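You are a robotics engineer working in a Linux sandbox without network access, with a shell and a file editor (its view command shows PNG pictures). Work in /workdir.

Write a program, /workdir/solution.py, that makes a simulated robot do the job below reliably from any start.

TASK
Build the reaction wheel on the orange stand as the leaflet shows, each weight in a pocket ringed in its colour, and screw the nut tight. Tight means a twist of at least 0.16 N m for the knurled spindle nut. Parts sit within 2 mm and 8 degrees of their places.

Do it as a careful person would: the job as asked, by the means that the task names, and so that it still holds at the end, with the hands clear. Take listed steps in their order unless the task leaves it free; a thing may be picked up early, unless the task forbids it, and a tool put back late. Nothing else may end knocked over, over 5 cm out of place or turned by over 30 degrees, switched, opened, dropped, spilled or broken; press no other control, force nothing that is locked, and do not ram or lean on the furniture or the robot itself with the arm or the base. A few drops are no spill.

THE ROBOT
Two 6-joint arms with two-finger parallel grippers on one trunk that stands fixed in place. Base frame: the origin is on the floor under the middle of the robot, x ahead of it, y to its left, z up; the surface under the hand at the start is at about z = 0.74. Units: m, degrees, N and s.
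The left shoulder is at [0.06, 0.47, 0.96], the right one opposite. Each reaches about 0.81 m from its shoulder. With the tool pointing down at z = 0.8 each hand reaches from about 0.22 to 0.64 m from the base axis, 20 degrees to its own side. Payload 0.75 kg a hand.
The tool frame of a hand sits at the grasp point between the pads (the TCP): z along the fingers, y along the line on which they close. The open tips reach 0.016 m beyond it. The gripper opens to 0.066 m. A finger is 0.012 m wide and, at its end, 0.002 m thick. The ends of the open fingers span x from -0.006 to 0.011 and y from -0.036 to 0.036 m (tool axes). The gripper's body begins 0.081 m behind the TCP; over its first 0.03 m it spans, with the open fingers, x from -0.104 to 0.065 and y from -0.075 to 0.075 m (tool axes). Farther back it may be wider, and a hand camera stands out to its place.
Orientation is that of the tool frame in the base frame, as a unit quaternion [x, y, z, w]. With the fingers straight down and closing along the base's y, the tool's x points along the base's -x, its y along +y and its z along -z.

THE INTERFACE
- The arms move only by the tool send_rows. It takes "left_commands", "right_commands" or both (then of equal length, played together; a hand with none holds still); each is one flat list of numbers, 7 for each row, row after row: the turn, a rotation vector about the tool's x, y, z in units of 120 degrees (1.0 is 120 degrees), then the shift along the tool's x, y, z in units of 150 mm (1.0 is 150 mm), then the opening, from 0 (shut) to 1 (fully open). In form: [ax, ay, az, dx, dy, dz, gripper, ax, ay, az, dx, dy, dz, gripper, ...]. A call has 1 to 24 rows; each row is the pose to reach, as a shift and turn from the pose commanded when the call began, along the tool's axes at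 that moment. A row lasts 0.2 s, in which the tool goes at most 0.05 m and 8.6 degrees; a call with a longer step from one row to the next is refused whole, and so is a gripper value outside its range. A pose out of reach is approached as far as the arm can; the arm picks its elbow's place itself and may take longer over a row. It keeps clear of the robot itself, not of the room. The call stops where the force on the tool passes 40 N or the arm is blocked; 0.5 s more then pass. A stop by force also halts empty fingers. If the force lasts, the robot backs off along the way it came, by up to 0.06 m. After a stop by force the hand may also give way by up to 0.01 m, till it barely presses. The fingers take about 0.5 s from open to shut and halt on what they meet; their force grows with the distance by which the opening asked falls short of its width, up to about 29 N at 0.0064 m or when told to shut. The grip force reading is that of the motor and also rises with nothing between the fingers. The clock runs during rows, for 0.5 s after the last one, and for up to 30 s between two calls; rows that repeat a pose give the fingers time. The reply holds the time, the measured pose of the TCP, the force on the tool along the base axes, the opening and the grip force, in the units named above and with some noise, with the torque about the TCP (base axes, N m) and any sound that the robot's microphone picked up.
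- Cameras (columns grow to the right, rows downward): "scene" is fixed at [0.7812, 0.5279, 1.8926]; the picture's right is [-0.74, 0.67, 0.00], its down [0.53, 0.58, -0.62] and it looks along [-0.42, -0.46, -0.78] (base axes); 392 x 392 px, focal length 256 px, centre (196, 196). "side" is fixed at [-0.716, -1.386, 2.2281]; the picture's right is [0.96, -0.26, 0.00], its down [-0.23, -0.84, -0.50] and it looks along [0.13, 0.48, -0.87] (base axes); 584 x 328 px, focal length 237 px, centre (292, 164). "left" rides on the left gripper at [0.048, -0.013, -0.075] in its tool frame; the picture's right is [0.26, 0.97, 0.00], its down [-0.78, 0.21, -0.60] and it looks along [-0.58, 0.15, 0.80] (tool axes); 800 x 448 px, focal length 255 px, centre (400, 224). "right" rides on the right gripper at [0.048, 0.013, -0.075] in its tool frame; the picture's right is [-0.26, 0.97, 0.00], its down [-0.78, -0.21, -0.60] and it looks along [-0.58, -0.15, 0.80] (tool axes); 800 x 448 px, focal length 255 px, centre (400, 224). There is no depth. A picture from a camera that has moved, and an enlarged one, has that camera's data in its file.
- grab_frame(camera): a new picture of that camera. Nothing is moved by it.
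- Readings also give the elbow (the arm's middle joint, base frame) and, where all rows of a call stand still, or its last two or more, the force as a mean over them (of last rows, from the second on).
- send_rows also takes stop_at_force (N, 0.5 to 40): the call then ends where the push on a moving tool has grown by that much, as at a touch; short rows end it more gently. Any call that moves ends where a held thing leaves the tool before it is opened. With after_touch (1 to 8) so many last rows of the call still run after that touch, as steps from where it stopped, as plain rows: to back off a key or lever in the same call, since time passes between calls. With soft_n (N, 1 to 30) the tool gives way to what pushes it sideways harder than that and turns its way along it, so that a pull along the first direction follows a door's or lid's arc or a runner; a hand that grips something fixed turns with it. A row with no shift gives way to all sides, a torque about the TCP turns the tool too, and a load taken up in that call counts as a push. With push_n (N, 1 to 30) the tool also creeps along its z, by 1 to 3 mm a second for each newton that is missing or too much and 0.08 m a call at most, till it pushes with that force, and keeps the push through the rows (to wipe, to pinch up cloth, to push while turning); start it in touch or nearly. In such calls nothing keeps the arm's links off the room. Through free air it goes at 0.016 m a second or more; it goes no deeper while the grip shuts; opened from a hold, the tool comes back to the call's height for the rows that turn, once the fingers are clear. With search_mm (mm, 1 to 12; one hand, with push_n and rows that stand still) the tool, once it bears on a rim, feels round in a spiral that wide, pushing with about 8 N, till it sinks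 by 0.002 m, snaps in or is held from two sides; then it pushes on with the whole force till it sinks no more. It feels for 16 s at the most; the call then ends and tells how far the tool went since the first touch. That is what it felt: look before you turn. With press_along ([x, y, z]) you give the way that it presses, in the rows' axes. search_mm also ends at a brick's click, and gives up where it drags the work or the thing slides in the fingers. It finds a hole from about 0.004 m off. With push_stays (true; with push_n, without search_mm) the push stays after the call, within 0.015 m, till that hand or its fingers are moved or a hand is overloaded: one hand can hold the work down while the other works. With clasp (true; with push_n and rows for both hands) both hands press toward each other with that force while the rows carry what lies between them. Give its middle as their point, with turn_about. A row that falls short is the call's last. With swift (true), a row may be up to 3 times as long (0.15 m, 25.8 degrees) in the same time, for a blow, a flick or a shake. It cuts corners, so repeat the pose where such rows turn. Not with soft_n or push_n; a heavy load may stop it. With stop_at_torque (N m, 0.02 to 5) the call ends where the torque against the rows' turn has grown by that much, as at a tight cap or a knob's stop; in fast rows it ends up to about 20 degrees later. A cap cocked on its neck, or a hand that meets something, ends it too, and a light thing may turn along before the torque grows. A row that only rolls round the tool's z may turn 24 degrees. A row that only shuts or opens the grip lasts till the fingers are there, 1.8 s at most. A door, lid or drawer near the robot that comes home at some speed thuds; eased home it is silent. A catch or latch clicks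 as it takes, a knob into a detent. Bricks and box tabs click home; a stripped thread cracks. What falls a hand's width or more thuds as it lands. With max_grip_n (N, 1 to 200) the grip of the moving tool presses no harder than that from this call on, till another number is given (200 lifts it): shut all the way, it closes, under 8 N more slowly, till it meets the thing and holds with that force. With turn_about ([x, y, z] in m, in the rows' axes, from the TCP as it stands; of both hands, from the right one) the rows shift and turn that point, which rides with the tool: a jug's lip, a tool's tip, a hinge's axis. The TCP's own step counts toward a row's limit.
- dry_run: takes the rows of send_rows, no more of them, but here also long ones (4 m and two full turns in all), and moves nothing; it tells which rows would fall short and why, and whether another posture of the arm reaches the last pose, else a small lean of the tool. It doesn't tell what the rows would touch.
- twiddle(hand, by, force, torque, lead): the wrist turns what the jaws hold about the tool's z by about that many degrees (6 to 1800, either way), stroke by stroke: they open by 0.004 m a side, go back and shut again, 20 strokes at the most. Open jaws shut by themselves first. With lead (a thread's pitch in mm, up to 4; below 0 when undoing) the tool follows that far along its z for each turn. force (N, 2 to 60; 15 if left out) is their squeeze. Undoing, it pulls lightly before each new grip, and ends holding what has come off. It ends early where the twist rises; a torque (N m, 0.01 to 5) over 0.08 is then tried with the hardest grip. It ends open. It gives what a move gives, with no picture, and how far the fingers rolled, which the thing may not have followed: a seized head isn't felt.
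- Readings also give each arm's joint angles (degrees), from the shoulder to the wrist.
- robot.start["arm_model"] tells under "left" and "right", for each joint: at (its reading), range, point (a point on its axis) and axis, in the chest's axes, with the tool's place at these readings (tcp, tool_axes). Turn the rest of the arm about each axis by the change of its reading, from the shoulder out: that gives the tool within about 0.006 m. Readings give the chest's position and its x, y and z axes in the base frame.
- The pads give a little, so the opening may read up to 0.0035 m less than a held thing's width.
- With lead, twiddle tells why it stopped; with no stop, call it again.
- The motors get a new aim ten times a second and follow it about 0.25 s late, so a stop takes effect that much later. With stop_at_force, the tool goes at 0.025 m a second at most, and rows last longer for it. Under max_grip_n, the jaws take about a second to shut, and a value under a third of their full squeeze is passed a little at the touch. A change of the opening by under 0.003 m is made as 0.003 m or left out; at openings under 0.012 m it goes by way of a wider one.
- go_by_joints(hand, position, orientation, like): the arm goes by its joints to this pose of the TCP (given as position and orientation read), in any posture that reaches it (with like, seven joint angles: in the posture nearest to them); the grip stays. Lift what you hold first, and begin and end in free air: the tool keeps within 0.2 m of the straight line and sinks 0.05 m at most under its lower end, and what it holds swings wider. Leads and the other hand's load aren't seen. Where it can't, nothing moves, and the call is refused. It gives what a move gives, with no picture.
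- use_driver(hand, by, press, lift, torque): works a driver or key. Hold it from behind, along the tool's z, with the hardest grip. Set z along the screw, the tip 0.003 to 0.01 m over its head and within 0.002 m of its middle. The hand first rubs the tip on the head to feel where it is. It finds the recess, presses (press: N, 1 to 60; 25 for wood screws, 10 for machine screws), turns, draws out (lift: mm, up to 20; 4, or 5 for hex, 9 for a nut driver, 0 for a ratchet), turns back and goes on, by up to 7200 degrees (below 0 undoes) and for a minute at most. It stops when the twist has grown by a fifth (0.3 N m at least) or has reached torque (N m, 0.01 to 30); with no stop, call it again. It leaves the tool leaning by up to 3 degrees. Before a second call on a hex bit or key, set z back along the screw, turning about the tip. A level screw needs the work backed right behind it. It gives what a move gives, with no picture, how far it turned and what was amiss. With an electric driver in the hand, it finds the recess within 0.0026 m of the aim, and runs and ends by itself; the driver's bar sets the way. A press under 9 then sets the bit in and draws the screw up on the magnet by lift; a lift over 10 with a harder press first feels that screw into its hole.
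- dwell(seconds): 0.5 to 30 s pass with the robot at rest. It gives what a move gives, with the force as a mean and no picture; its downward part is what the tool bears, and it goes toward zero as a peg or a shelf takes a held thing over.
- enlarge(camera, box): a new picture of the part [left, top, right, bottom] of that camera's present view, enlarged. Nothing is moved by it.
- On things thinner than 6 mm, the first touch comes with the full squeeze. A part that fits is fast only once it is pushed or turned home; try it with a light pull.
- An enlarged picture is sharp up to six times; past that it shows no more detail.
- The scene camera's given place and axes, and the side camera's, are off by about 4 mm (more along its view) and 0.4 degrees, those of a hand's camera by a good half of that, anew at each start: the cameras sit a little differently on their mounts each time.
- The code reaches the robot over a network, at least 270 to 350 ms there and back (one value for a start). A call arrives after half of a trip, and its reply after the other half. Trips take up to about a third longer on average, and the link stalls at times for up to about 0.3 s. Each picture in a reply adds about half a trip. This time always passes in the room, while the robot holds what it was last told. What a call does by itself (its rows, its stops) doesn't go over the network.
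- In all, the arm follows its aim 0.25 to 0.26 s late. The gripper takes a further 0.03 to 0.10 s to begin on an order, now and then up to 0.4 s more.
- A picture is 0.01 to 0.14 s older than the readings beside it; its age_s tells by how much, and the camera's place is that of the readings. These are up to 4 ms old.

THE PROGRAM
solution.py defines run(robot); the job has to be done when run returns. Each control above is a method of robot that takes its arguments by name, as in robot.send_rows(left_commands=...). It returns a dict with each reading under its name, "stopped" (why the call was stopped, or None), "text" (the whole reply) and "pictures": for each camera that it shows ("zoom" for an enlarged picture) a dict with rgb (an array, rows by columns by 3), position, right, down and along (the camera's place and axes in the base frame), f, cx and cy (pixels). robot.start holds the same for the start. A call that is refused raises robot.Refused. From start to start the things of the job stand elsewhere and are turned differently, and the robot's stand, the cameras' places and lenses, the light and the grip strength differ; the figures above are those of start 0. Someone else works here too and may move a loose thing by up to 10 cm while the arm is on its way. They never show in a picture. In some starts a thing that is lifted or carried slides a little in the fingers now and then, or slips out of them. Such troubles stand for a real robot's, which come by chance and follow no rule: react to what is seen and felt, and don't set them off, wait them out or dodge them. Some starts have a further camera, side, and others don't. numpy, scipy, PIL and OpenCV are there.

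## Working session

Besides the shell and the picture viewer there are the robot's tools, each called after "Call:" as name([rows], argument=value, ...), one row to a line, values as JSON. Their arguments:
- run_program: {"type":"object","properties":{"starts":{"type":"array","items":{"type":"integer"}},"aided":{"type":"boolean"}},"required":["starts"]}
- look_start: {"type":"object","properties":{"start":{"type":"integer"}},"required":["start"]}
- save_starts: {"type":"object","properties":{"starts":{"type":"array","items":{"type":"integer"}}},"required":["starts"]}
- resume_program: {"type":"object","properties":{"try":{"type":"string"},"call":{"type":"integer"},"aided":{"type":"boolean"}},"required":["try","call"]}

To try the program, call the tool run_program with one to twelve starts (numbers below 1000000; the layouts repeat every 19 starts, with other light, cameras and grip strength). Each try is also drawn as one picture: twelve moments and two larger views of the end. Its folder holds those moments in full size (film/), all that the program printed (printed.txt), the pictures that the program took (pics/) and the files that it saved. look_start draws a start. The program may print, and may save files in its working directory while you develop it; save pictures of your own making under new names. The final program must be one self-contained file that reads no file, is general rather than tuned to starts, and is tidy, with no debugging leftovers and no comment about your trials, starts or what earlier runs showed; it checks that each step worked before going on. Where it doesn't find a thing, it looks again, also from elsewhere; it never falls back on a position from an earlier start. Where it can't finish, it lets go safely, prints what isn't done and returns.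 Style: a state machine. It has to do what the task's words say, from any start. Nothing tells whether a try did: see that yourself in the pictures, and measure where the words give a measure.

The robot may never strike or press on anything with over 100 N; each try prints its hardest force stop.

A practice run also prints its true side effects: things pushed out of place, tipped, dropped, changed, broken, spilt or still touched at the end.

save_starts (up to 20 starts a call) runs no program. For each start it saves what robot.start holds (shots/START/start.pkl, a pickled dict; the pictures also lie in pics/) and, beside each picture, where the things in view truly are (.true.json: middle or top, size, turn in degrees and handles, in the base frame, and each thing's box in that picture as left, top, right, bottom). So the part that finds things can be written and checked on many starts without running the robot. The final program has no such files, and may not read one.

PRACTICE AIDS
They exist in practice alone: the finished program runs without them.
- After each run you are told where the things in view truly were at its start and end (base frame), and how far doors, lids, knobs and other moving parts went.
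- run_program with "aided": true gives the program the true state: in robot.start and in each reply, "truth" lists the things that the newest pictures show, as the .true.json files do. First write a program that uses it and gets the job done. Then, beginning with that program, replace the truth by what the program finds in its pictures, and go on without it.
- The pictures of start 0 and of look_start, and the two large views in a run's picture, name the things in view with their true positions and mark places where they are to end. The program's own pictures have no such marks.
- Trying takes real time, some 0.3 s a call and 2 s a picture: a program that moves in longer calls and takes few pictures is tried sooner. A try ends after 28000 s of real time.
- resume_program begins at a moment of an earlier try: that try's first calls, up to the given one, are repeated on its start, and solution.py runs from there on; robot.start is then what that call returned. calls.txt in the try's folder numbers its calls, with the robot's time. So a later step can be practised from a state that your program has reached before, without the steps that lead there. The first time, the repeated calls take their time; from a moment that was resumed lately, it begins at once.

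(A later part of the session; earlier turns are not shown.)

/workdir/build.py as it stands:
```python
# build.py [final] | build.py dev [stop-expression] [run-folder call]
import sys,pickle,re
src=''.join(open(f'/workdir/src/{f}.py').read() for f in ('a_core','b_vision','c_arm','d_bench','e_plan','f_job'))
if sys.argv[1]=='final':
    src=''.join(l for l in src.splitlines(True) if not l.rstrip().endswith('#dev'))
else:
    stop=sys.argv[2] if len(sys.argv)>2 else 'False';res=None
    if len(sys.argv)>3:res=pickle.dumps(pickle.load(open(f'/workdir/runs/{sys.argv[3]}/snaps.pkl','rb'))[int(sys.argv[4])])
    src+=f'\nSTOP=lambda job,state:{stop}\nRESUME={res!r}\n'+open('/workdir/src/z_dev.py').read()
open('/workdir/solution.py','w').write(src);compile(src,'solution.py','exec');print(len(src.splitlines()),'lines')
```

```bash
cd /workdir && wc -l src/*.py build.py && cat src/a_core.py src/b_vision.py
```

```text
  129 src/a_core.py
  253 src/b_vision.py
  216 src/c_arm.py
  171 src/d_bench.py
  100 src/e_plan.py
  480 src/f_job.py
   32 src/x1.py
   15 src/x2.py
   51 src/x3.py
   54 src/x4.py
   23 src/x5.py
   27 src/x6.py
   28 src/x7.py
   50 src/x8.py
   40 src/x_exp.py
   51 src/y_arm.py
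   77 src/z_dev.py
   10 build.py
 1807 total
import copy
import enum
import itertools
import math
from collections import Counter, namedtuple

import cv2
import numpy as np
from scipy.optimize import least_squares
from scipy.spatial.transform import Rotation

MM = 0.001
DEG = math.pi / 180
TABLE = 0.74
X, Y, Z = np.eye(3)


# ---------------------------------------------------------------- poses

def turn(vector):
    """Rotation matrix of a rotation vector."""
    return cv2.Rodrigues(np.asarray(vector, float))[0]


def turn_of(matrix):
    """Rotation vector of a rotation matrix."""
    return Rotation.from_matrix(matrix).as_rotvec()


def pose(position=(0, 0, 0), rotation=np.eye(3)):
    T = np.eye(4)
    T[:3, :3] = rotation
    T[:3, 3] = position
    return T


def inv(T):
    return pose(-T[:3, 3] @ T[:3, :3], T[:3, :3].T)


def step(twist):
    """Pose of a small motion given as (rotation vector, shift)."""
    return pose(twist[3:], turn(twist[:3]))


def step_between(A, B):
    """The motion from pose A to pose B, in the axes of A."""
    D = inv(A) @ B
    return np.r_[turn_of(D[:3, :3]), D[:3, 3]]


def apply(T, points):
    return points @ T[:3, :3].T + T[:3, 3]


def shifted(T, shift):
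    return pose(T[:3, 3] + shift, T[:3, :3])


def raised(T, height):
    """Pose T, lifted to at least this height over the table."""
    return shifted(T, max(0.0, TABLE + height - T[2, 3]) * Z)


def upright(T):
    """Pose T, turned the shortest way until its z points up."""
    return pose(T[:3, 3], Rotation.align_vectors([Z], [T[:3, 2]])[0].as_matrix() @ T[:3, :3])


def tilt_of(T):
    return math.acos(min(T[2, 2], 1.0))


def norm(v):
    return np.linalg.norm(v, axis=-1)


def wrap(angle, period=2 * math.pi):
    return (angle + period / 2) % period - period / 2


# ---------------------------------------------------------------- arm geometry

SHOULDER = {'left': np.array([0.06, 0.47, 0.96]), 'right': np.array([0.06, -0.47, 0.96])}
UPPER_ARM, ELBOW_OFFSET, FOREARM, HAND = 0.3, 0.05955, 0.3, 0.1998
LINKS = np.array([[0, 0, 0], [0, 0, 0], [ELBOW_OFFSET, 0, UPPER_ARM], [0, 0, FOREARM], [0, 0, 0], [0, 0, HAND]])
AXES = np.array([Z, Y, Y, Z, Y, Z])
FINGERS_DOWN = np.diag([-1.0, 1.0, -1.0])


def forward(q):
    """Tool pose relative to the shoulder, with the joints' axes and places."""
    R, p, axes, places = np.eye(3), np.zeros(3), [], []
    for link, axis, angle in zip(LINKS, AXES, q):
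        p = p + R @ link
        axes.append(R @ axis)
        places.append(p)
        R = R @ turn(axis * angle)
    return pose(p, R), np.array(axes), np.array(places)


def inverse(T):
    """Joint angles (elbow up, wrist bent down) for a tool pose relative to the shoulder."""
    wrist = T[:3, 3] - HAND * T[:3, 2]
    upper, lean = math.hypot(ELBOW_OFFSET, UPPER_ARM), math.atan2(ELBOW_OFFSET, UPPER_ARM)
    bend = math.acos(np.clip((wrist @ wrist - upper ** 2 - FOREARM ** 2) / (2 * upper * FOREARM), -1, 1))
    base = math.atan2(wrist[1], wrist[0])
    shoulder = (math.atan2(norm(wrist[:2]), wrist[2]) - lean
                - math.atan2(FOREARM * math.sin(bend), upper + FOREARM * math.cos(bend)))
    M = (turn(Z * base) @ turn(Y * (shoulder + bend + lean))).T @ T[:3, :3]
    return np.array([base, shoulder, bend + lean, math.atan2(M[1, 2], M[0, 2]),
                     math.acos(np.clip(M[2, 2], -1, 1)), math.atan2(M[2, 1], -M[2, 0])])


def route(start, goal, count):
    """Joint angles that take the tool along a straight line, turning as the joints would."""
    origin, end = forward(start)[0][:3, 3], forward(goal)[0][:3, 3]
    return [inverse(pose(origin + share * (end - origin), forward(start + share * (goal - start))[0][:3, :3]))
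            for share in np.arange(1, count + 1) / count]


def bearing(side, point):
    d = np.asarray(point)[:2] - SHOULDER[side][:2]
    return math.atan2(d[1], d[0])


def aimed(side, point, lean=0.0, roll=0.0):
    """Tool axes at a point: fingers down, leaning away from the shoulder, then turned about the vertical."""
    return turn(Z * (bearing(side, point) + roll)) @ turn(-Y * lean) @ FINGERS_DOWN


# ---------------------------------------------------------------- shapes

# How the picture changes across an edge, from outside to inside (ANY: in whatever way).
ANY, LIGHT, DARK, WARM = np.array([[0, 0, 0], [.58, .58, .58], [-.58, -.58, -.58], [.82, -.41, -.41]])
WHOLE, NEAR, FAR = 0, 1, -1

# Sizes in mm. A finger's corners are x, y from the pad outward, z.
PLATE = np.array([55.0, 65.0, 10.0])
BLADE = np.array([[8, 0, 16], [8, 2.5, 16], [-1.3, 0, 16], [-1.3, 2.5, 16], [19.5, 0, -38], [19.5, 25.5, -38],
                  [-26, 6, -56], [-26, 24, -56]])
KNUCKLE = np.array([[x, y, z] for x, z in ((22, -42), (28, -49), (27, -62), (19, -70), (-15, -70), (-15, -55))
                    for y in (3, 23)])


def ring_of(count, start=0.0):
    angles = start + np.arange(count) * 2 * math.pi / count
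    return np.c_[np.cos(angles), np.sin(angles), np.zeros(count)]


POCKETS = 37 * MM * ring_of(8)


def circle(eye, radius, height, cue=ANY, half=WHOLE, at=(0, 0), count=32):
    """Edge points of a level circle (sizes in mm), with their tangents, outward directions and cues."""
    out = ring_of(count, 0.1)
    points = (np.array([at[0], at[1], height]) + radius * out) * MM
    facing = ((eye - points) * out).sum(1) / norm(eye - points)
    keep = facing * half > 0.02 if half else np.ones(count, bool)
    return np.c_[points, np.cross(Z, out), out, np.tile(cue, (count, 1))][keep]


def line(start, end, out, cue, count):
    points = np.linspace(start, end, count) * MM
    along = (points[-1] - points[0]) / norm(points[-1] - points[0])
    return np.c_[points, np.tile(np.r_[along, out, cue], (count, 1))]


def flanks(eye, radius, low, high, cue=ANY, count=5):
    """The two straight outlines of an upright cylinder."""
    distance = norm(eye[:2]) / MM
    if distance < 2 * radius:
        return np.zeros((0, 12))
    outs = [turn(Z * sign * math.acos(radius / distance)) @ np.r_[eye[:2] / MM / distance, 0] for sign in (1, -1)]
    return np.vstack([line(radius * out + low * Z, radius * out + high * Z, out, cue, count) for out in outs])


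def stand_edges(eye):
    edges = [circle(eye, 25, 38, -WARM, FAR), flanks(eye, 25, 26, 35, -WARM, 3)]
    for out in ring_of(4):
        middle, along = out * PLATE, np.cross(Z, out) * PLATE * 0.9
        level = 0 if (eye / MM - middle) @ out > 0 else PLATE[2] - 0.4
        edges.append(line(middle - along + level * Z, middle + along + level * Z, out, WARM, 24))
    return edges + [circle(eye, 3.4, 11, -WARM, FAR, (48 * a, 58 * b), 10) for a in (1, -1) for b in (1, -1)]


def spacer_edges(eye):
    return [circle(eye, 13, 9.7, half=FAR), circle(eye, 13, 0.3, half=NEAR), flanks(eye, 13, 2, 8, count=3),
            circle(eye, 6.5, 10, half=NEAR, count=20)]


def wheel_edges(eye):
    rings = [circle(eye, radius, 12, cue, at=pocket / MM, count=14)
             for pocket in POCKETS for radius, cue in ((10.4, LIGHT), (7.4, DARK))]
    return rings + [circle(eye, 49.8, 11.7, DARK, FAR), circle(eye, 49.8, 0.3, DARK, NEAR)]


def cap_edges(eye):
    return [circle(eye, 6.2, 20, LIGHT, count=24)]


def weight_edges(eye):
    return cap_edges(eye) + [circle(eye, 7, 0.8, half=NEAR, count=24), flanks(eye, 7, 3, 17)]


def disc_edges(eye):
    return [circle(eye, 39, 3, half=FAR, count=48), circle(eye, 39, 0, half=NEAR, count=48),
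            circle(eye, 4.4, 13, DARK, count=16)]


def nut_edges(eye):
    return [circle(eye, 14.8, 15, half=FAR, count=40), circle(eye, 14.8, 0, half=NEAR, count=40),
            flanks(eye, 15, 2, 13, count=3), circle(eye, 4.0, 15, count=16)]


def fingertip_edges(eye):
    """Outline of the tips of the open fingers, in the tool's frame."""
    return [line(np.multiply(start, [1, sign, 1]), np.multiply(end, [1, sign, 1]), out, DARK, 8)
            for sign in (1, -1) for start, end, out in (([7.4, 33.05, 15.7], [0, 32.95, 15.45], Z),
                                                        ([-2.6, 33.4, 11.7], [-10.4, 35.55, -10.25], -X),
                                                        ([9.1, 37, 12.6], [14, 47.05, -11.2], X))]


def fingers(gap):
    """The corners of the blades and knuckles of both fingers, in the tool's frame."""
    return [(piece * MM + gap / 2 * Y) * [1, sign, 1] for piece in (BLADE, KNUCKLE) for sign in (1, -1)]


# ---------------------------------------------------------------- pictures

class View:
    """A picture with the pose of its camera and a mask of what the fingers leave free."""

    def __init__(self, picture, camera, balance=1.0):
        self.rgb = picture['rgb'].astype(np.float32) * np.float32(balance)
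        self.f, self.middle = picture['f'], np.array([picture['cx'], picture['cy']])
        self.camera = camera
        self.free = np.zeros(self.rgb.shape[:2], np.float32)
        self.free[2:-2, 2:-2] = 1

    def project(self, points):
        local = (points - self.camera[:3, 3]) @ self.camera[:3, :3]
        return self.middle + self.f * local[..., :2] / np.maximum(local[..., 2:], 0.005)

    def scale(self, point):
        """Pixels per metre at a point."""
        return self.f / max((point - self.camera[:3, 3]) @ self.camera[:3, 2], 0.02)

    def hide(self, points):
        hull = cv2.convexHull(np.clip(self.project(points), -5000, 5000).astype(np.int32))
        cv2.fillConvexPoly(self.free, hull, 0)

    def hide_fingers(self, tool, gap):
        for corners in fingers(gap):
            self.hide(apply(tool, np.vstack([corners + 0.8 * MM * d for d in (X, -X, Y, -Y, Z)])))

    def sample(self, image, pixels):
        grid = (pixels.reshape(-1, pixels.shape[-2], 2) - 0.5).astype(np.float32)
        values = cv2.remap(image, grid[..., 0], grid[..., 1], cv2.INTER_LINEAR)
        return values.reshape(pixels.shape[:-1] + image.shape[2:])

    def sees(self, points):
        return self.sample(self.free, self.project(points)) > 0.99

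    def blurred(self, pixels):
        return cv2.GaussianBlur(self.rgb, (0, 0), pixels)


def outline(view, shape, T):
    """Points, tangents and cues of a shape's edges; the tangents run clockwise round it in the picture."""
    eye = apply(inv(T), view.camera[:3, 3])
    points, tangents, outward, cues = np.split(np.vstack(shape(eye)), 4, axis=1)
    return points, tangents * np.sign((np.cross(tangents, outward) * (eye - points)).sum(1))[:, None], cues


def trace(view, points, tangents):
    """Pixels of edge points with their outward normals."""
    pixels = view.project(points)
    along = view.project(points + 0.1 * MM * tangents) - pixels
    return pixels, np.stack([along[..., 1], -along[..., 0]], -1) / (norm(along)[..., None] + 1e-9)


def contrast(change, cues):
    return np.where(cues.any(-1), (change * cues).sum(-1), norm(change))


def best_match(view, shape, poses, spacing):
    """Of many poses, about `spacing` apart, the one whose edges suit the picture best."""
    poses = np.array(poses)
    middle = poses[len(poses) // 2]
    points, tangents, cues = outline(view, shape, middle)
    blur = max(0.5 * spacing * view.scale(middle[:3, 3]), 0.7)
    image, axes = view.blurred(blur), poses[:, :3, :3].transpose(0, 2, 1)
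    pixels, normals = trace(view, points @ axes + poses[:, None, :3, 3], tangents @ axes)
    strength = contrast(view.sample(image, pixels - blur * normals) - view.sample(image, pixels + blur * normals), cues)
    free = view.sample(view.free, pixels)
    scores = (free * strength / (np.abs(strength) + 25)).sum(1) / (free.sum(1) + 0.2 * len(points))
    return poses[np.argmax(scores)]


Fit = namedtuple('Fit', 'pose quality seen information')


def fit(view, shape, T, freedom, reach):
    """Lays a shape on the picture's edges, which lie within `reach` of pose T.

    `freedom` is how far it may turn and shift in its own axes. The quality is the share of its visible
    outline that lies on an edge.
    """
    start, scale = T, view.scale(T[:3, 3])
    grain = max(1.0, 0.12 * MM * scale)
    image = view.blurred(0.6 * grain)
    prior = 1 / np.maximum(freedom, 1e-6) ** 2
    for span in np.geomspace(max(reach * scale, 2 * grain), 2 * grain, 4):
        points, tangents, cues = outline(view, shape, T)
        pixels, normals = trace(view, apply(T, points), tangents @ T[:3, :3].T)
        offsets = np.arange(-span - 1.5 * grain, span + 1.6 * grain, grain / 2)
        across = pixels[:, None] + offsets[:, None] * normals[:, None]
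        profile = sum(view.sample(image, across + k * grain * normals[:, None, ::-1] * [1, -1]) for k in (-1, 0, 1)) / 3
        strength, offsets = contrast(profile[:, :-4] - profile[:, 4:], cues[:, None]), offsets[2:-2]
        before, here, after = strength[:, :-2], strength[:, 1:-1], strength[:, 2:]
        merit = (np.where((here >= before) & (here >= after) & (here > 7), here / (np.abs(here) + 30), 0)
                 * np.exp(-(offsets[1:-1] / span) ** 2))
        index = np.arange(len(points)), merit.argmax(1)
        bend = np.minimum(before - 2 * here + after, -1e-6)[index]
        found = pixels + normals * (offsets[1:-1][index[1]] + grain / 4 * (before - after)[index] / bend)[:, None]
        visible = view.sample(view.free, pixels) > 0.99
        usable = visible & (merit[index] > 0)
        for _ in range(4):
            miss, *nudged = [((view.project(apply(T @ step(d), points)) - found) * normals).sum(1)
                             for d in np.vstack([np.zeros(6), 1e-6 * np.eye(6)])]
            slopes = (np.array(nudged) - miss) / 1e-6
            weighted = slopes * usable / (1 + (4 * miss / span) ** 2) / (0.7 * grain) ** 2
            information = weighted @ slopes.T
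            T = T @ step(-np.linalg.solve(information + np.diag(prior), weighted @ miss + prior * step_between(start, T)))
    agreeing = usable & (np.abs(miss) < max(0.8, 0.3 * MM * scale))
    return Fit(T, agreeing.sum() / max(visible.sum(), 8), visible.mean(), information)


def shifts(T, reach, spacing, axes=(X, Y)):
    """Poses on a grid round T, shifted along its own axes."""
    steps = np.arange(-round(reach / spacing), round(reach / spacing) + 1) * spacing
    return [T @ pose(np.array(amounts) @ np.array(axes)) for amounts in itertools.product(steps, repeat=len(axes))]


def leeway(tilt=0.0, spin=0.0, across=0.0, rise=0.0):
    """Freedom for a fit, from degrees and mm."""
    return np.array([tilt * DEG, tilt * DEG, spin * DEG, across * MM, across * MM, rise * MM])


# ---------------------------------------------------------------- colours

MAT, RED, ORANGE, YELLOW, GREEN, BLUE, GREY, BLACK = range(8)
HUES = np.array([178, 0, -40, -72, -150, 135]) * DEG
MAT_COLOUR = np.array([0.59, 1.0, 0.98])


def white_balance(picture):
    """Gains that give the table's mat, the commonest cool colour in a picture, its true hue."""
    pixels = picture['rgb'][::4, ::4].reshape(-1, 3).astype(float)
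    cool = pixels[(pixels[:, 1] > 1.25 * pixels[:, 0]) & (pixels[:, 2] > 0.7 * pixels[:, 1]) & (pixels[:, 1] > 50)]
    return MAT_COLOUR / np.median(cool / cool[:, 1:2], axis=0) if len(cool) > 100 else np.ones(3)


def colours(view):
    """The colour of each pixel, by name."""
    rgb = view.blurred(0.7)
    log = np.log(rgb + 3)
    chroma = log[..., 0] - log[..., 1] + 1j * (log[..., 2] - log[..., 1])
    names = np.abs(wrap(np.angle(chroma)[..., None] - HUES)).argmin(-1).astype(np.uint8)
    names[np.abs(chroma) < 0.25] = GREY
    light = rgb.max(-1)
    usual = np.percentile(light[view.free > 0], 60)
    names[light < np.where(names == GREY, 0.6, 0.3) * usual] = BLACK
    return names


def colours_at(view, names, points):
    """The colours that points have in the picture; -1 where they are out of sight."""
    pixels = view.project(points).astype(int)
    column, row = (np.clip(pixels[..., k], 0, names.shape[1 - k] - 1) for k in (0, 1))
    return np.where(view.free[row, column] > 0, names[row, column].astype(int), -1)
```

```bash
cd /workdir && cat src/c_arm.py src/d_bench.py
```

```text
# ---------------------------------------------------------------- one arm with its camera

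OPEN = 0.066
FEEL = 4.0
PITCH, ROLL = np.eye(6)[[1, 5]]
# The soft joints come to rest short of their command: by LAG when sinking, the shoulder by CLIMB more when rising.
LAG, CLIMB = np.array([0, 0.2, 0.2, -0.1, -0.3, 0.1]) * DEG, -1.7 * DEG
# How far the true arm may be from the read one: in its joints, at its foot and at its hand.
DOUBT = np.r_[0.02, 0.015, 0.015, 0.04, 0.03, 0.05, leeway(0.5, 0.1, 3, 5), leeway(0.3, 0.3, 1, 1)]


class Slipped(Exception):
    """The part has left the fingers."""


class Blocked(Exception):
    """The arm could not follow its rows."""


def camera_of(picture):
    axes = np.array([picture['right'], picture['down'], picture['along']]).T
    return pose(picture['position'], Rotation.from_matrix(axes).as_matrix())


class Arm:
    """Keeps track of the joint angles commanded, and of how the true arm differs from its readings."""

    def __init__(self, robot, side):
        self.robot, self.side, self.reading = robot, side, robot.start
        picture = robot.start['pictures'][side]
        self.given_mount = self.mount = inv(self.read_pose) @ camera_of(picture)
        self.balance = white_balance(picture)
        self.errors, self.sightings = np.zeros(len(DOUBT)), []
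        self.lag, self.command = LAG.copy(), self.joints + LAG
        self.opening, self.holding = OPEN, None

    def read(self, name):
        return np.array(self.reading[f'{self.side}_{name}'])

    @property
    def read_pose(self):
        return pose(self.read('position'), Rotation.from_quat(self.read('orientation')).as_matrix())

    @property
    def joints(self):
        return inverse(shifted(self.read_pose, -SHOULDER[self.side]))

    @property
    def pose(self):
        return self.pose_at(self.joints)

    @property
    def push(self):
        """Upward force on the tool, with the joints' friction in it."""
        return self.read('ft_force')[2]

    def pose_at(self, joints, errors=None):
        """The true pose of the tool at these readings."""
        errors = self.errors if errors is None else errors
        return shifted(step(errors[6:12]) @ forward(joints + errors[:6])[0] @ step(errors[12:]), SHOULDER[self.side])

    def joints_for(self, T):
        own = inv(step(self.errors[6:12])) @ shifted(T, -SHOULDER[self.side]) @ inv(step(self.errors[12:]))
        return inverse(own) - self.errors[:6]

    def ease(self, T):
        """How far the elbow stays from being stretched at pose T; negative if the arm cannot go there."""
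        q = self.joints_for(T) / DEG
        fits = abs(q[0]) < 150 and -60 < q[1] < 98 and q[2] < 165 and 14 < q[4] < 118 and max(abs(q[[3, 5]])) < 165
        return (q[2] - 28) * DEG if fits else -1.0

    def play(self, path, opening=None, **options):
        """Runs through a list of joint commands."""
        self.opening = self.opening if opening is None else opening
        for first in range(0, len(path), 20):
            origin, rows = forward(self.command)[0], []
            for joints in path[first:first + 20]:
                move = step_between(origin, forward(joints)[0])
                rows += [*move[:3] / (120 * DEG), *move[3:] / 0.15, min(self.opening / OPEN, 1.0)]
            self.reading = self.robot.send_rows(**{f'{self.side}_commands': [float(v) for v in rows]}, **options)
            self.command = self.joints + self.lag if self.reading['stopped'] else joints
            if self.holding and not self.grips(self.holding):
                raise Slipped
            if self.reading['stopped']:
                raise Blocked(self.reading['stopped'])

    def grips(self, kind):
        return -4 * MM < self.read('finger_gap') - kind.width < 2 * MM

    def set_fingers(self, opening, **options):
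        if opening:
            self.holding = None
        self.play([self.command] * 4, opening, **options)

    def move(self, T, pace=0.03, opening=None):
        """Goes straight to a pose, `pace` metres a row."""
        start, goal = self.command - self.lag, self.joints_for(T)
        climb = PITCH * CLIMB * (goal[1] < self.joints[1] - 0.5 * DEG)
        for count in itertools.count(max(1, math.ceil(norm(T[:3, 3] - self.pose_at(start)[:3, 3]) / pace))):
            path = [q + self.lag + climb * min(1, (k + 1) / 3) for k, q in enumerate(route(start, goal, count))]
            path.append(goal + self.lag + climb)
            poses = [forward(q)[0] for q in [self.command] + path]
            steps = np.array([step_between(*pair) for pair in zip(poses, poses[1:])])
            if norm(steps[:, :3]).max() < 7.5 * DEG and norm(steps[:, 3:]).max() < 0.047:
                return self.play(path, opening)

    def look(self, point=None, size=0.0):
        """A picture from the hand, enlarged round a point so that it shows `size` metres from top to bottom."""
        if point is None:
            picture = self.robot.grab_frame(camera=self.side)['pictures'][self.side]
        else:
            whole = View(self.robot.start['pictures'][self.side], self.pose @ self.mount)
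            frame = np.array(whole.free.shape[::-1])
            box = frame * np.clip(size * whole.scale(point) / frame[1], 1 / 6, 1)
            corner = np.clip(whole.project(point) - box / 2, 0, frame - box)
            edges = [int(round(v)) for v in (*corner, *(corner + box))]
            picture = self.robot.enlarge(camera=self.side, box=edges)['pictures']['zoom']
        axes = (camera_of(picture) @ inv(self.given_mount))[:3, :3]
        joints = inverse(pose(self.read('position') - SHOULDER[self.side], axes))
        tool = self.pose_at(joints)
        view = View(picture, tool @ self.mount, self.balance)
        view.joints, view.tool = joints, tool
        view.hide_fingers(tool, self.read('finger_gap'))
        return view

    def find_mount(self):
        """Places the camera on the hand by where it sees the tips of the open fingers."""
        view = self.look(apply(self.pose, 0.008 * Z), 0.055)
        view.free[2:-2, 2:-2] = 1
        rough = best_match(view, fingertip_edges, shifts(view.tool, 7.5 * MM, 1.5 * MM, (X, Y, Z)), 1.5 * MM)
        tips = fit(view, fingertip_edges, rough, leeway(0, 0, 5, 5), 1.5 * MM)
        if tips.quality > 0.7:
            self.mount = inv(tips.pose) @ view.camera
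        return tips.quality > 0.7

    def calibrate(self, view, sighting, stand, stand_known):
        """Adds a sighting of the stand and solves for the arm's errors; returns the stand's pose."""
        spread = np.linalg.inv(sighting.information + np.eye(6)) + np.diag(leeway(0.08, 0.08, 0.25, 0.25) ** 2)
        self.sightings.append((view.joints, inv(view.tool) @ sighting.pose, np.linalg.cholesky(np.linalg.inv(spread)).T))
        doubt = np.r_[DOUBT, 0.1, 0.02, 0.02]
        if stand_known:
            doubt[9:11], doubt[18:] = 0.02, 1e-6

        def misses(x):
            moved = stand @ step(np.r_[0, 0, x[18:], 0])
            return np.concatenate([weight @ step_between(self.pose_at(joints, x[:18]) @ seen, moved)
                                   for joints, seen, weight in self.sightings] + [x / doubt])

        x = least_squares(misses, np.r_[self.errors, 0, 0, 0], loss='soft_l1', f_scale=2, x_scale=doubt, max_nfev=20).x
        self.errors = x[:18]
        return stand @ step(np.r_[0, 0, x[18:], 0])


class Servo:
    """Fine motion of one point of the tool. It begins by sinking onto pose T in free air, to learn the lag there."""

    def __init__(self, arm, T, point):
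        arm.move(T, 0.006)
        arm.lag[1] = (arm.command - arm.joints)[1]
        self.arm, self.axes, self.point = arm, T[:3, :3], point
        self.level, self.free_pushes = self.place[2], [arm.push]

    @property
    def place(self):
        return apply(self.arm.pose, self.point)

    @property
    def load(self):
        """The force with which the point bears on something."""
        return self.arm.push - np.median(self.free_pushes)

    def nudge(self, target, sink=0.0, gain=0.0, sweep=0.0, wiggle=0.0):
        """One small step toward the vertical through a target, with the shoulder commanded lower by `sink`.

        The other joints learn their lag by `gain`. The wrist then swings the point through a spiral of
        radius `sweep`, and rolls to and fro by `wiggle`.
        """
        arm, joints, height = self.arm, self.arm.joints, self.place[2]
        self.level -= sink
        now, soon, low = (arm.joints_for(pose(np.r_[target[:2], z] - self.axes @ self.point, self.axes))
                          for z in (height, height - np.clip(sink, 0, MM), self.level))
        others = np.arange(6) != 1
        arm.lag[others] += gain * (now - joints)[others]
        path = [np.where(others, soon, low) + arm.lag]
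        if sweep or wiggle:
            T, pivots, places = forward(joints)
            wrist = np.zeros((6, 2))
            wrist[3:5] = np.linalg.inv(np.cross(pivots[3:5], apply(T, self.point) - places[3:5]).T[:2])
            for phase in np.arange(1, 17) / 16 * math.pi:
                swing = sweep * math.sin(phase) * np.array([math.cos(5 * phase), math.sin(5 * phase)])
                path.append(path[0] + wrist @ swing + ROLL * wiggle * math.sin(2 * phase))
        arm.play(path)
        dev.step(self, target, sink, gain, sweep)  #dev

    def centre(self, target, tolerance):
        """Brings the point straight over a target, in free air."""
        for _ in range(6):
            if norm((self.place - target)[:2]) < tolerance:
                break
            self.nudge(target, gain=0.5)

    def lower(self, target):
        """Lowers the point onto a target, or till something bears it."""
        for _ in range(30):
            above = self.place[2] - target[2]
            if above < 0.8 * MM or self.load > 3.5:
                break
            self.nudge(target, np.clip(0.7 * above, 1 * MM, 3.5 * MM), gain=0.4 * (self.load < 2))
            if self.load < 2.5:
                self.free_pushes.append(self.arm.push)

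    def press(self, target, **options):
        """One step down, or up, toward bearing lightly on whatever is below."""
        self.nudge(target, np.clip(0.7 * MM * (FEEL - self.load), -2 * MM, 3 * MM), **options)


# ---------------------------------------------------------------- the parts, and finding them

# rim: radii between which its top shows `colour`; width: where it is gripped; tips: height of the finger tips then.
Kind = namedtuple('Kind', 'name colour shape radius height rim face width tips')
STAND = Kind('stand', ORANGE, stand_edges, 0.085, 0.095, (0.030, 0.052), 0.010, 0, 0)
SPACER = Kind('spacer', BLUE, spacer_edges, 0.013, 0.010, (0.008, 0.012), 0.010, 0.026, 0.002)
WHEEL = Kind('wheel', BLACK, wheel_edges, 0.050, 0.023, (0.010, 0.047), 0.012, 0.026, 0.0135)
DISC = Kind('clamp disc', GREY, disc_edges, 0.039, 0.013, (0.014, 0.036), 0.003, 0.026, 0.005)
NUT = Kind('nut', GREEN, nut_edges, 0.015, 0.015, (0.006, 0.013), 0.015, 0.030, 0.003)
WEIGHTS = {colour: Kind(f'{name} weight', colour, weight_edges, 0.007, 0.020, (0, 0.0045), 0.020, 0.014, 0.011)
           for colour, name in ((RED, 'red'), (GREY, 'steel'), (YELLOW, 'brass'))}
RINGS = (YELLOW, GREY, RED, GREY) * 2
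KINDS = [WHEEL, DISC, NUT, SPACER, *WEIGHTS.values()]

CELL = 1.5 * MM
GRID = np.stack(np.meshgrid(np.arange(0.18, 0.82, CELL), np.arange(-0.42, 0.58, CELL), [TABLE], indexing='ij'), -1)[:, :, 0]


def round_share(mask, inner, outer):
    """For each cell, the share of a ring round it that the mask covers."""
    steps = np.arange(-math.ceil(outer / CELL), math.ceil(outer / CELL) + 1) * CELL
    radii = np.hypot(*np.meshgrid(steps, steps))
    ring = ((radii >= inner) & (radii <= outer)).astype(np.float32)
    return cv2.filter2D(mask.astype(np.float32), -1, ring / ring.sum(), borderType=cv2.BORDER_CONSTANT)


def spots(plan, kind):
    """The places in a colour plan of the table that look like a kind of thing, the likeliest first."""
    inside = round_share(plan == kind.colour, *kind.rim)
    around = round_share(plan == MAT, kind.radius + 4 * MM, kind.radius + 14 * MM)
    alone = round_share(plan == kind.colour, kind.radius + 2 * MM, kind.radius + 8 * MM) < 0.36
    score = (inside + around) * (inside > (0.45 if kind.radius >= WHEEL.radius else 0.65)) * (around > 0.3) * alone
    places = []
    while score.max() > 0 and len(places) < 8:
        places.append(GRID[np.unravel_index(score.argmax(), score.shape)])
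        score[norm(GRID - places[-1]) < kind.radius + 12 * MM] = 0
    return places


def spun(poses, angles):
    return [T @ pose(rotation=turn(Z * angle * DEG)) for T in poses for angle in angles]


def measure(view, kind, T, reach, freedom, angles=(0,), names=None):
    """Finds a thing within `reach` of pose T, or turned from it by one of the angles; first by colour, if named."""
    spacing, guide = max(reach / 5, 0.5 * MM), copy.copy(view)
    if names is not None:
        guide.rgb = np.dstack([names == kind.colour] * 3) * np.float32(60)
    T = best_match(guide, kind.shape, spun(shifts(T, reach, spacing), angles), spacing)
    return fit(view, kind.shape, T, freedom, max(1.5 * spacing, 1.2 * MM))


def ring_colours(view, names, T):
    """The colour of each ring of a wheel at pose T; None where it cannot be told."""
    seen = colours_at(view, names, apply(T, POCKETS[:, None] + 8.9 * MM * ring_of(24) + WHEEL.face * Z))
    votes = np.array([(seen == RED).sum(1), (seen == GREY).sum(1), np.isin(seen, (YELLOW, ORANGE)).sum(1)])
    return [(RED, GREY, YELLOW)[v.argmax()] if v.max() >= 6 else None for v in votes.T]


def yellow_first(view, names, T):
    """The wheel's pose with x through the yellow pockets, which is along its slotted bore."""
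    rings = ring_colours(view, names, T)
    marks = [sum(rings[(first + k) % 8] == colour for k, colour in enumerate(RINGS))
             for first in range(4)]
    return T @ pose(rotation=turn(Z * np.argmax(marks) * 45 * DEG)) if max(marks) >= 4 else None


def find_parts(view, names):
    """The loose parts that stand on the table in a picture, as (kind, pose)."""
    found, plans = [], {}
    for kind in KINDS:
        if kind.face not in plans:
            plans[kind.face] = colours_at(view, names, GRID + kind.face * Z)
        for place in spots(plans[kind.face], kind):
            taken = any(norm(T[:3, 3] - place) < other.radius + kind.radius for other, T in found)
            if taken or norm(place - view.camera[:3, 3]) > 0.45:
                continue
            if kind is WHEEL:
                seen = measure(view, kind, pose(place), 10 * MM, leeway(0, 10, 5, 0), range(0, 45, 5))
                T = yellow_first(view, names, seen.pose)
            else:
                seen = measure(view, kind, pose(place), 10 * MM, leeway(0, 0, 5, 0), names=names)
                T = seen.pose
            if T is not None and seen.quality > 0.6 and seen.seen > 0.7:
                found.append((kind, T))
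    return found


class Part:
    def __init__(self, kind, T):
        self.kind, self.pose = kind, T

    @property
    def place(self):
        return self.pose[:3, 3]

    def corners(self, margin=0.0):
        """Points round its foot and its top."""
        rim = (self.kind.radius + margin) * ring_of(16)
        return apply(self.pose, np.vstack([rim, rim + (self.kind.height + margin) * Z]))


# ---------------------------------------------------------------- the bench

# Heights on the stand: the spindle's tip, and the seats of the parts.
TIP, SEAT = 0.095, {'spacer': 0.044, 'wheel': 0.054, 'clamp disc': 0.077, 'nut': 0.0905}
POCKET_FLOOR = 0.003
BODY = np.array(list(itertools.product(np.linspace(-0.104, 0.065, 12), np.linspace(-0.075, 0.075, 11), [-0.081])))


def hand_points(opening):
    """Points on the fingers and under the gripper's body, with the room that each of them needs."""
    blades = [a + share * (b - a) for corners in fingers(opening)[:2] for a, b in itertools.product(corners[:4], corners)
              for share in (0, 0.06, 0.12, 0.25, 0.45, 0.7, 1)]
    points = np.vstack([np.unique(np.round(blades, 3), axis=0), *fingers(opening)[2:], BODY])
    return points, np.interp(-points[:, 2], [-0.005, 0.081], [2 * MM, 8 * MM])


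class Bench:
    """What is known of the table: the stand, the parts on it, the loose parts and the bare mat between them."""

    def __init__(self, stand):
        self.stand, self.mounted, self.loose = stand, [], []
        self.bare = np.zeros(GRID.shape[:2], bool)
        self.clutter = np.zeros(GRID.shape[:2])

    def on_spindle(self, height):
        return self.stand[:3, 3] + height * Z

    def note(self, view):
        """Brings the knowledge up to date with a picture."""
        names = colours(view)
        found = [Part(*each) for each in find_parts(view, names)]

        def superseded(part):
            top = apply(part.pose, part.kind.rim[1] * ring_of(12) + part.kind.face * Z)
            return ((colours_at(view, names, top[None]) == MAT).mean() > 0.9
                    or any(norm(new.place - part.place) < new.kind.radius + part.kind.radius for new in found))

        self.loose = [part for part in self.loose if not superseded(part)] + found
        self.bare |= (colours_at(view, names, GRID) == MAT) & (norm(GRID - view.camera[:3, 3]) < 0.6)
        for place, radius in [(self.on_spindle(0), STAND.radius)] + [(part.place, part.kind.radius) for part in found]:
            self.bare |= norm(GRID - place) < radius + 0.012
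        # Whatever else covers the mat, such as the leaflet, is taken for a steep hill.
        self.clutter = 1.8 * CELL * cv2.distanceTransform((~self.bare).astype(np.uint8), cv2.DIST_L2, 3)

    def cells(self, points):
        return tuple(np.clip((points - GRID[0, 0])[:, :2] / CELL, 0, np.array(self.bare.shape) - 1).astype(int).T)

    def free_round(self, places):
        """The radius of bare, empty mat round each place."""
        to_clutter = CELL * cv2.distanceTransform(self.bare.astype(np.uint8), cv2.DIST_L2, 3)[self.cells(places)]
        to_parts = [norm((places - part.place)[:, :2]) - part.kind.radius for part in self.loose]
        return np.min([to_clutter - 0.01, norm(places - self.on_spindle(0)) - STAND.radius, *to_parts], axis=0)

    def room(self, points, but=None, finished=False):
        """For each point, about how far it is from everything on the table, except one part."""
        stack = [(0.042, 0.040), (0.015, 0.044), (0.006, TIP)] + [(WHEEL.radius, 0.080), (0.015, 0.091)] * finished
        posts = [(self.on_spindle(0), radius, top) for radius, top in stack]
        for part in self.loose + self.mounted:
            if part is not but:
                posts += [(part.place, part.kind.radius, part.kind.face), (part.place, part.kind.width / 2, part.kind.height)]
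        places, radii, tops = (np.array(column) for column in zip(*posts))
        offsets = points[:, None] - places
        to_posts = np.maximum(norm(offsets[..., :2]) - radii, offsets[..., 2] - tops).min(1)
        to_plate = (np.abs(apply(inv(self.stand), points)) - PLATE * MM).max(1)
        hill = self.clutter[self.cells(points)]
        to_hill = np.where(hill > 5 * MM, 0.5 * (points[:, 2] - TABLE - hill), 1.0)
        return np.min([to_posts, to_plate, to_hill], axis=0)
```

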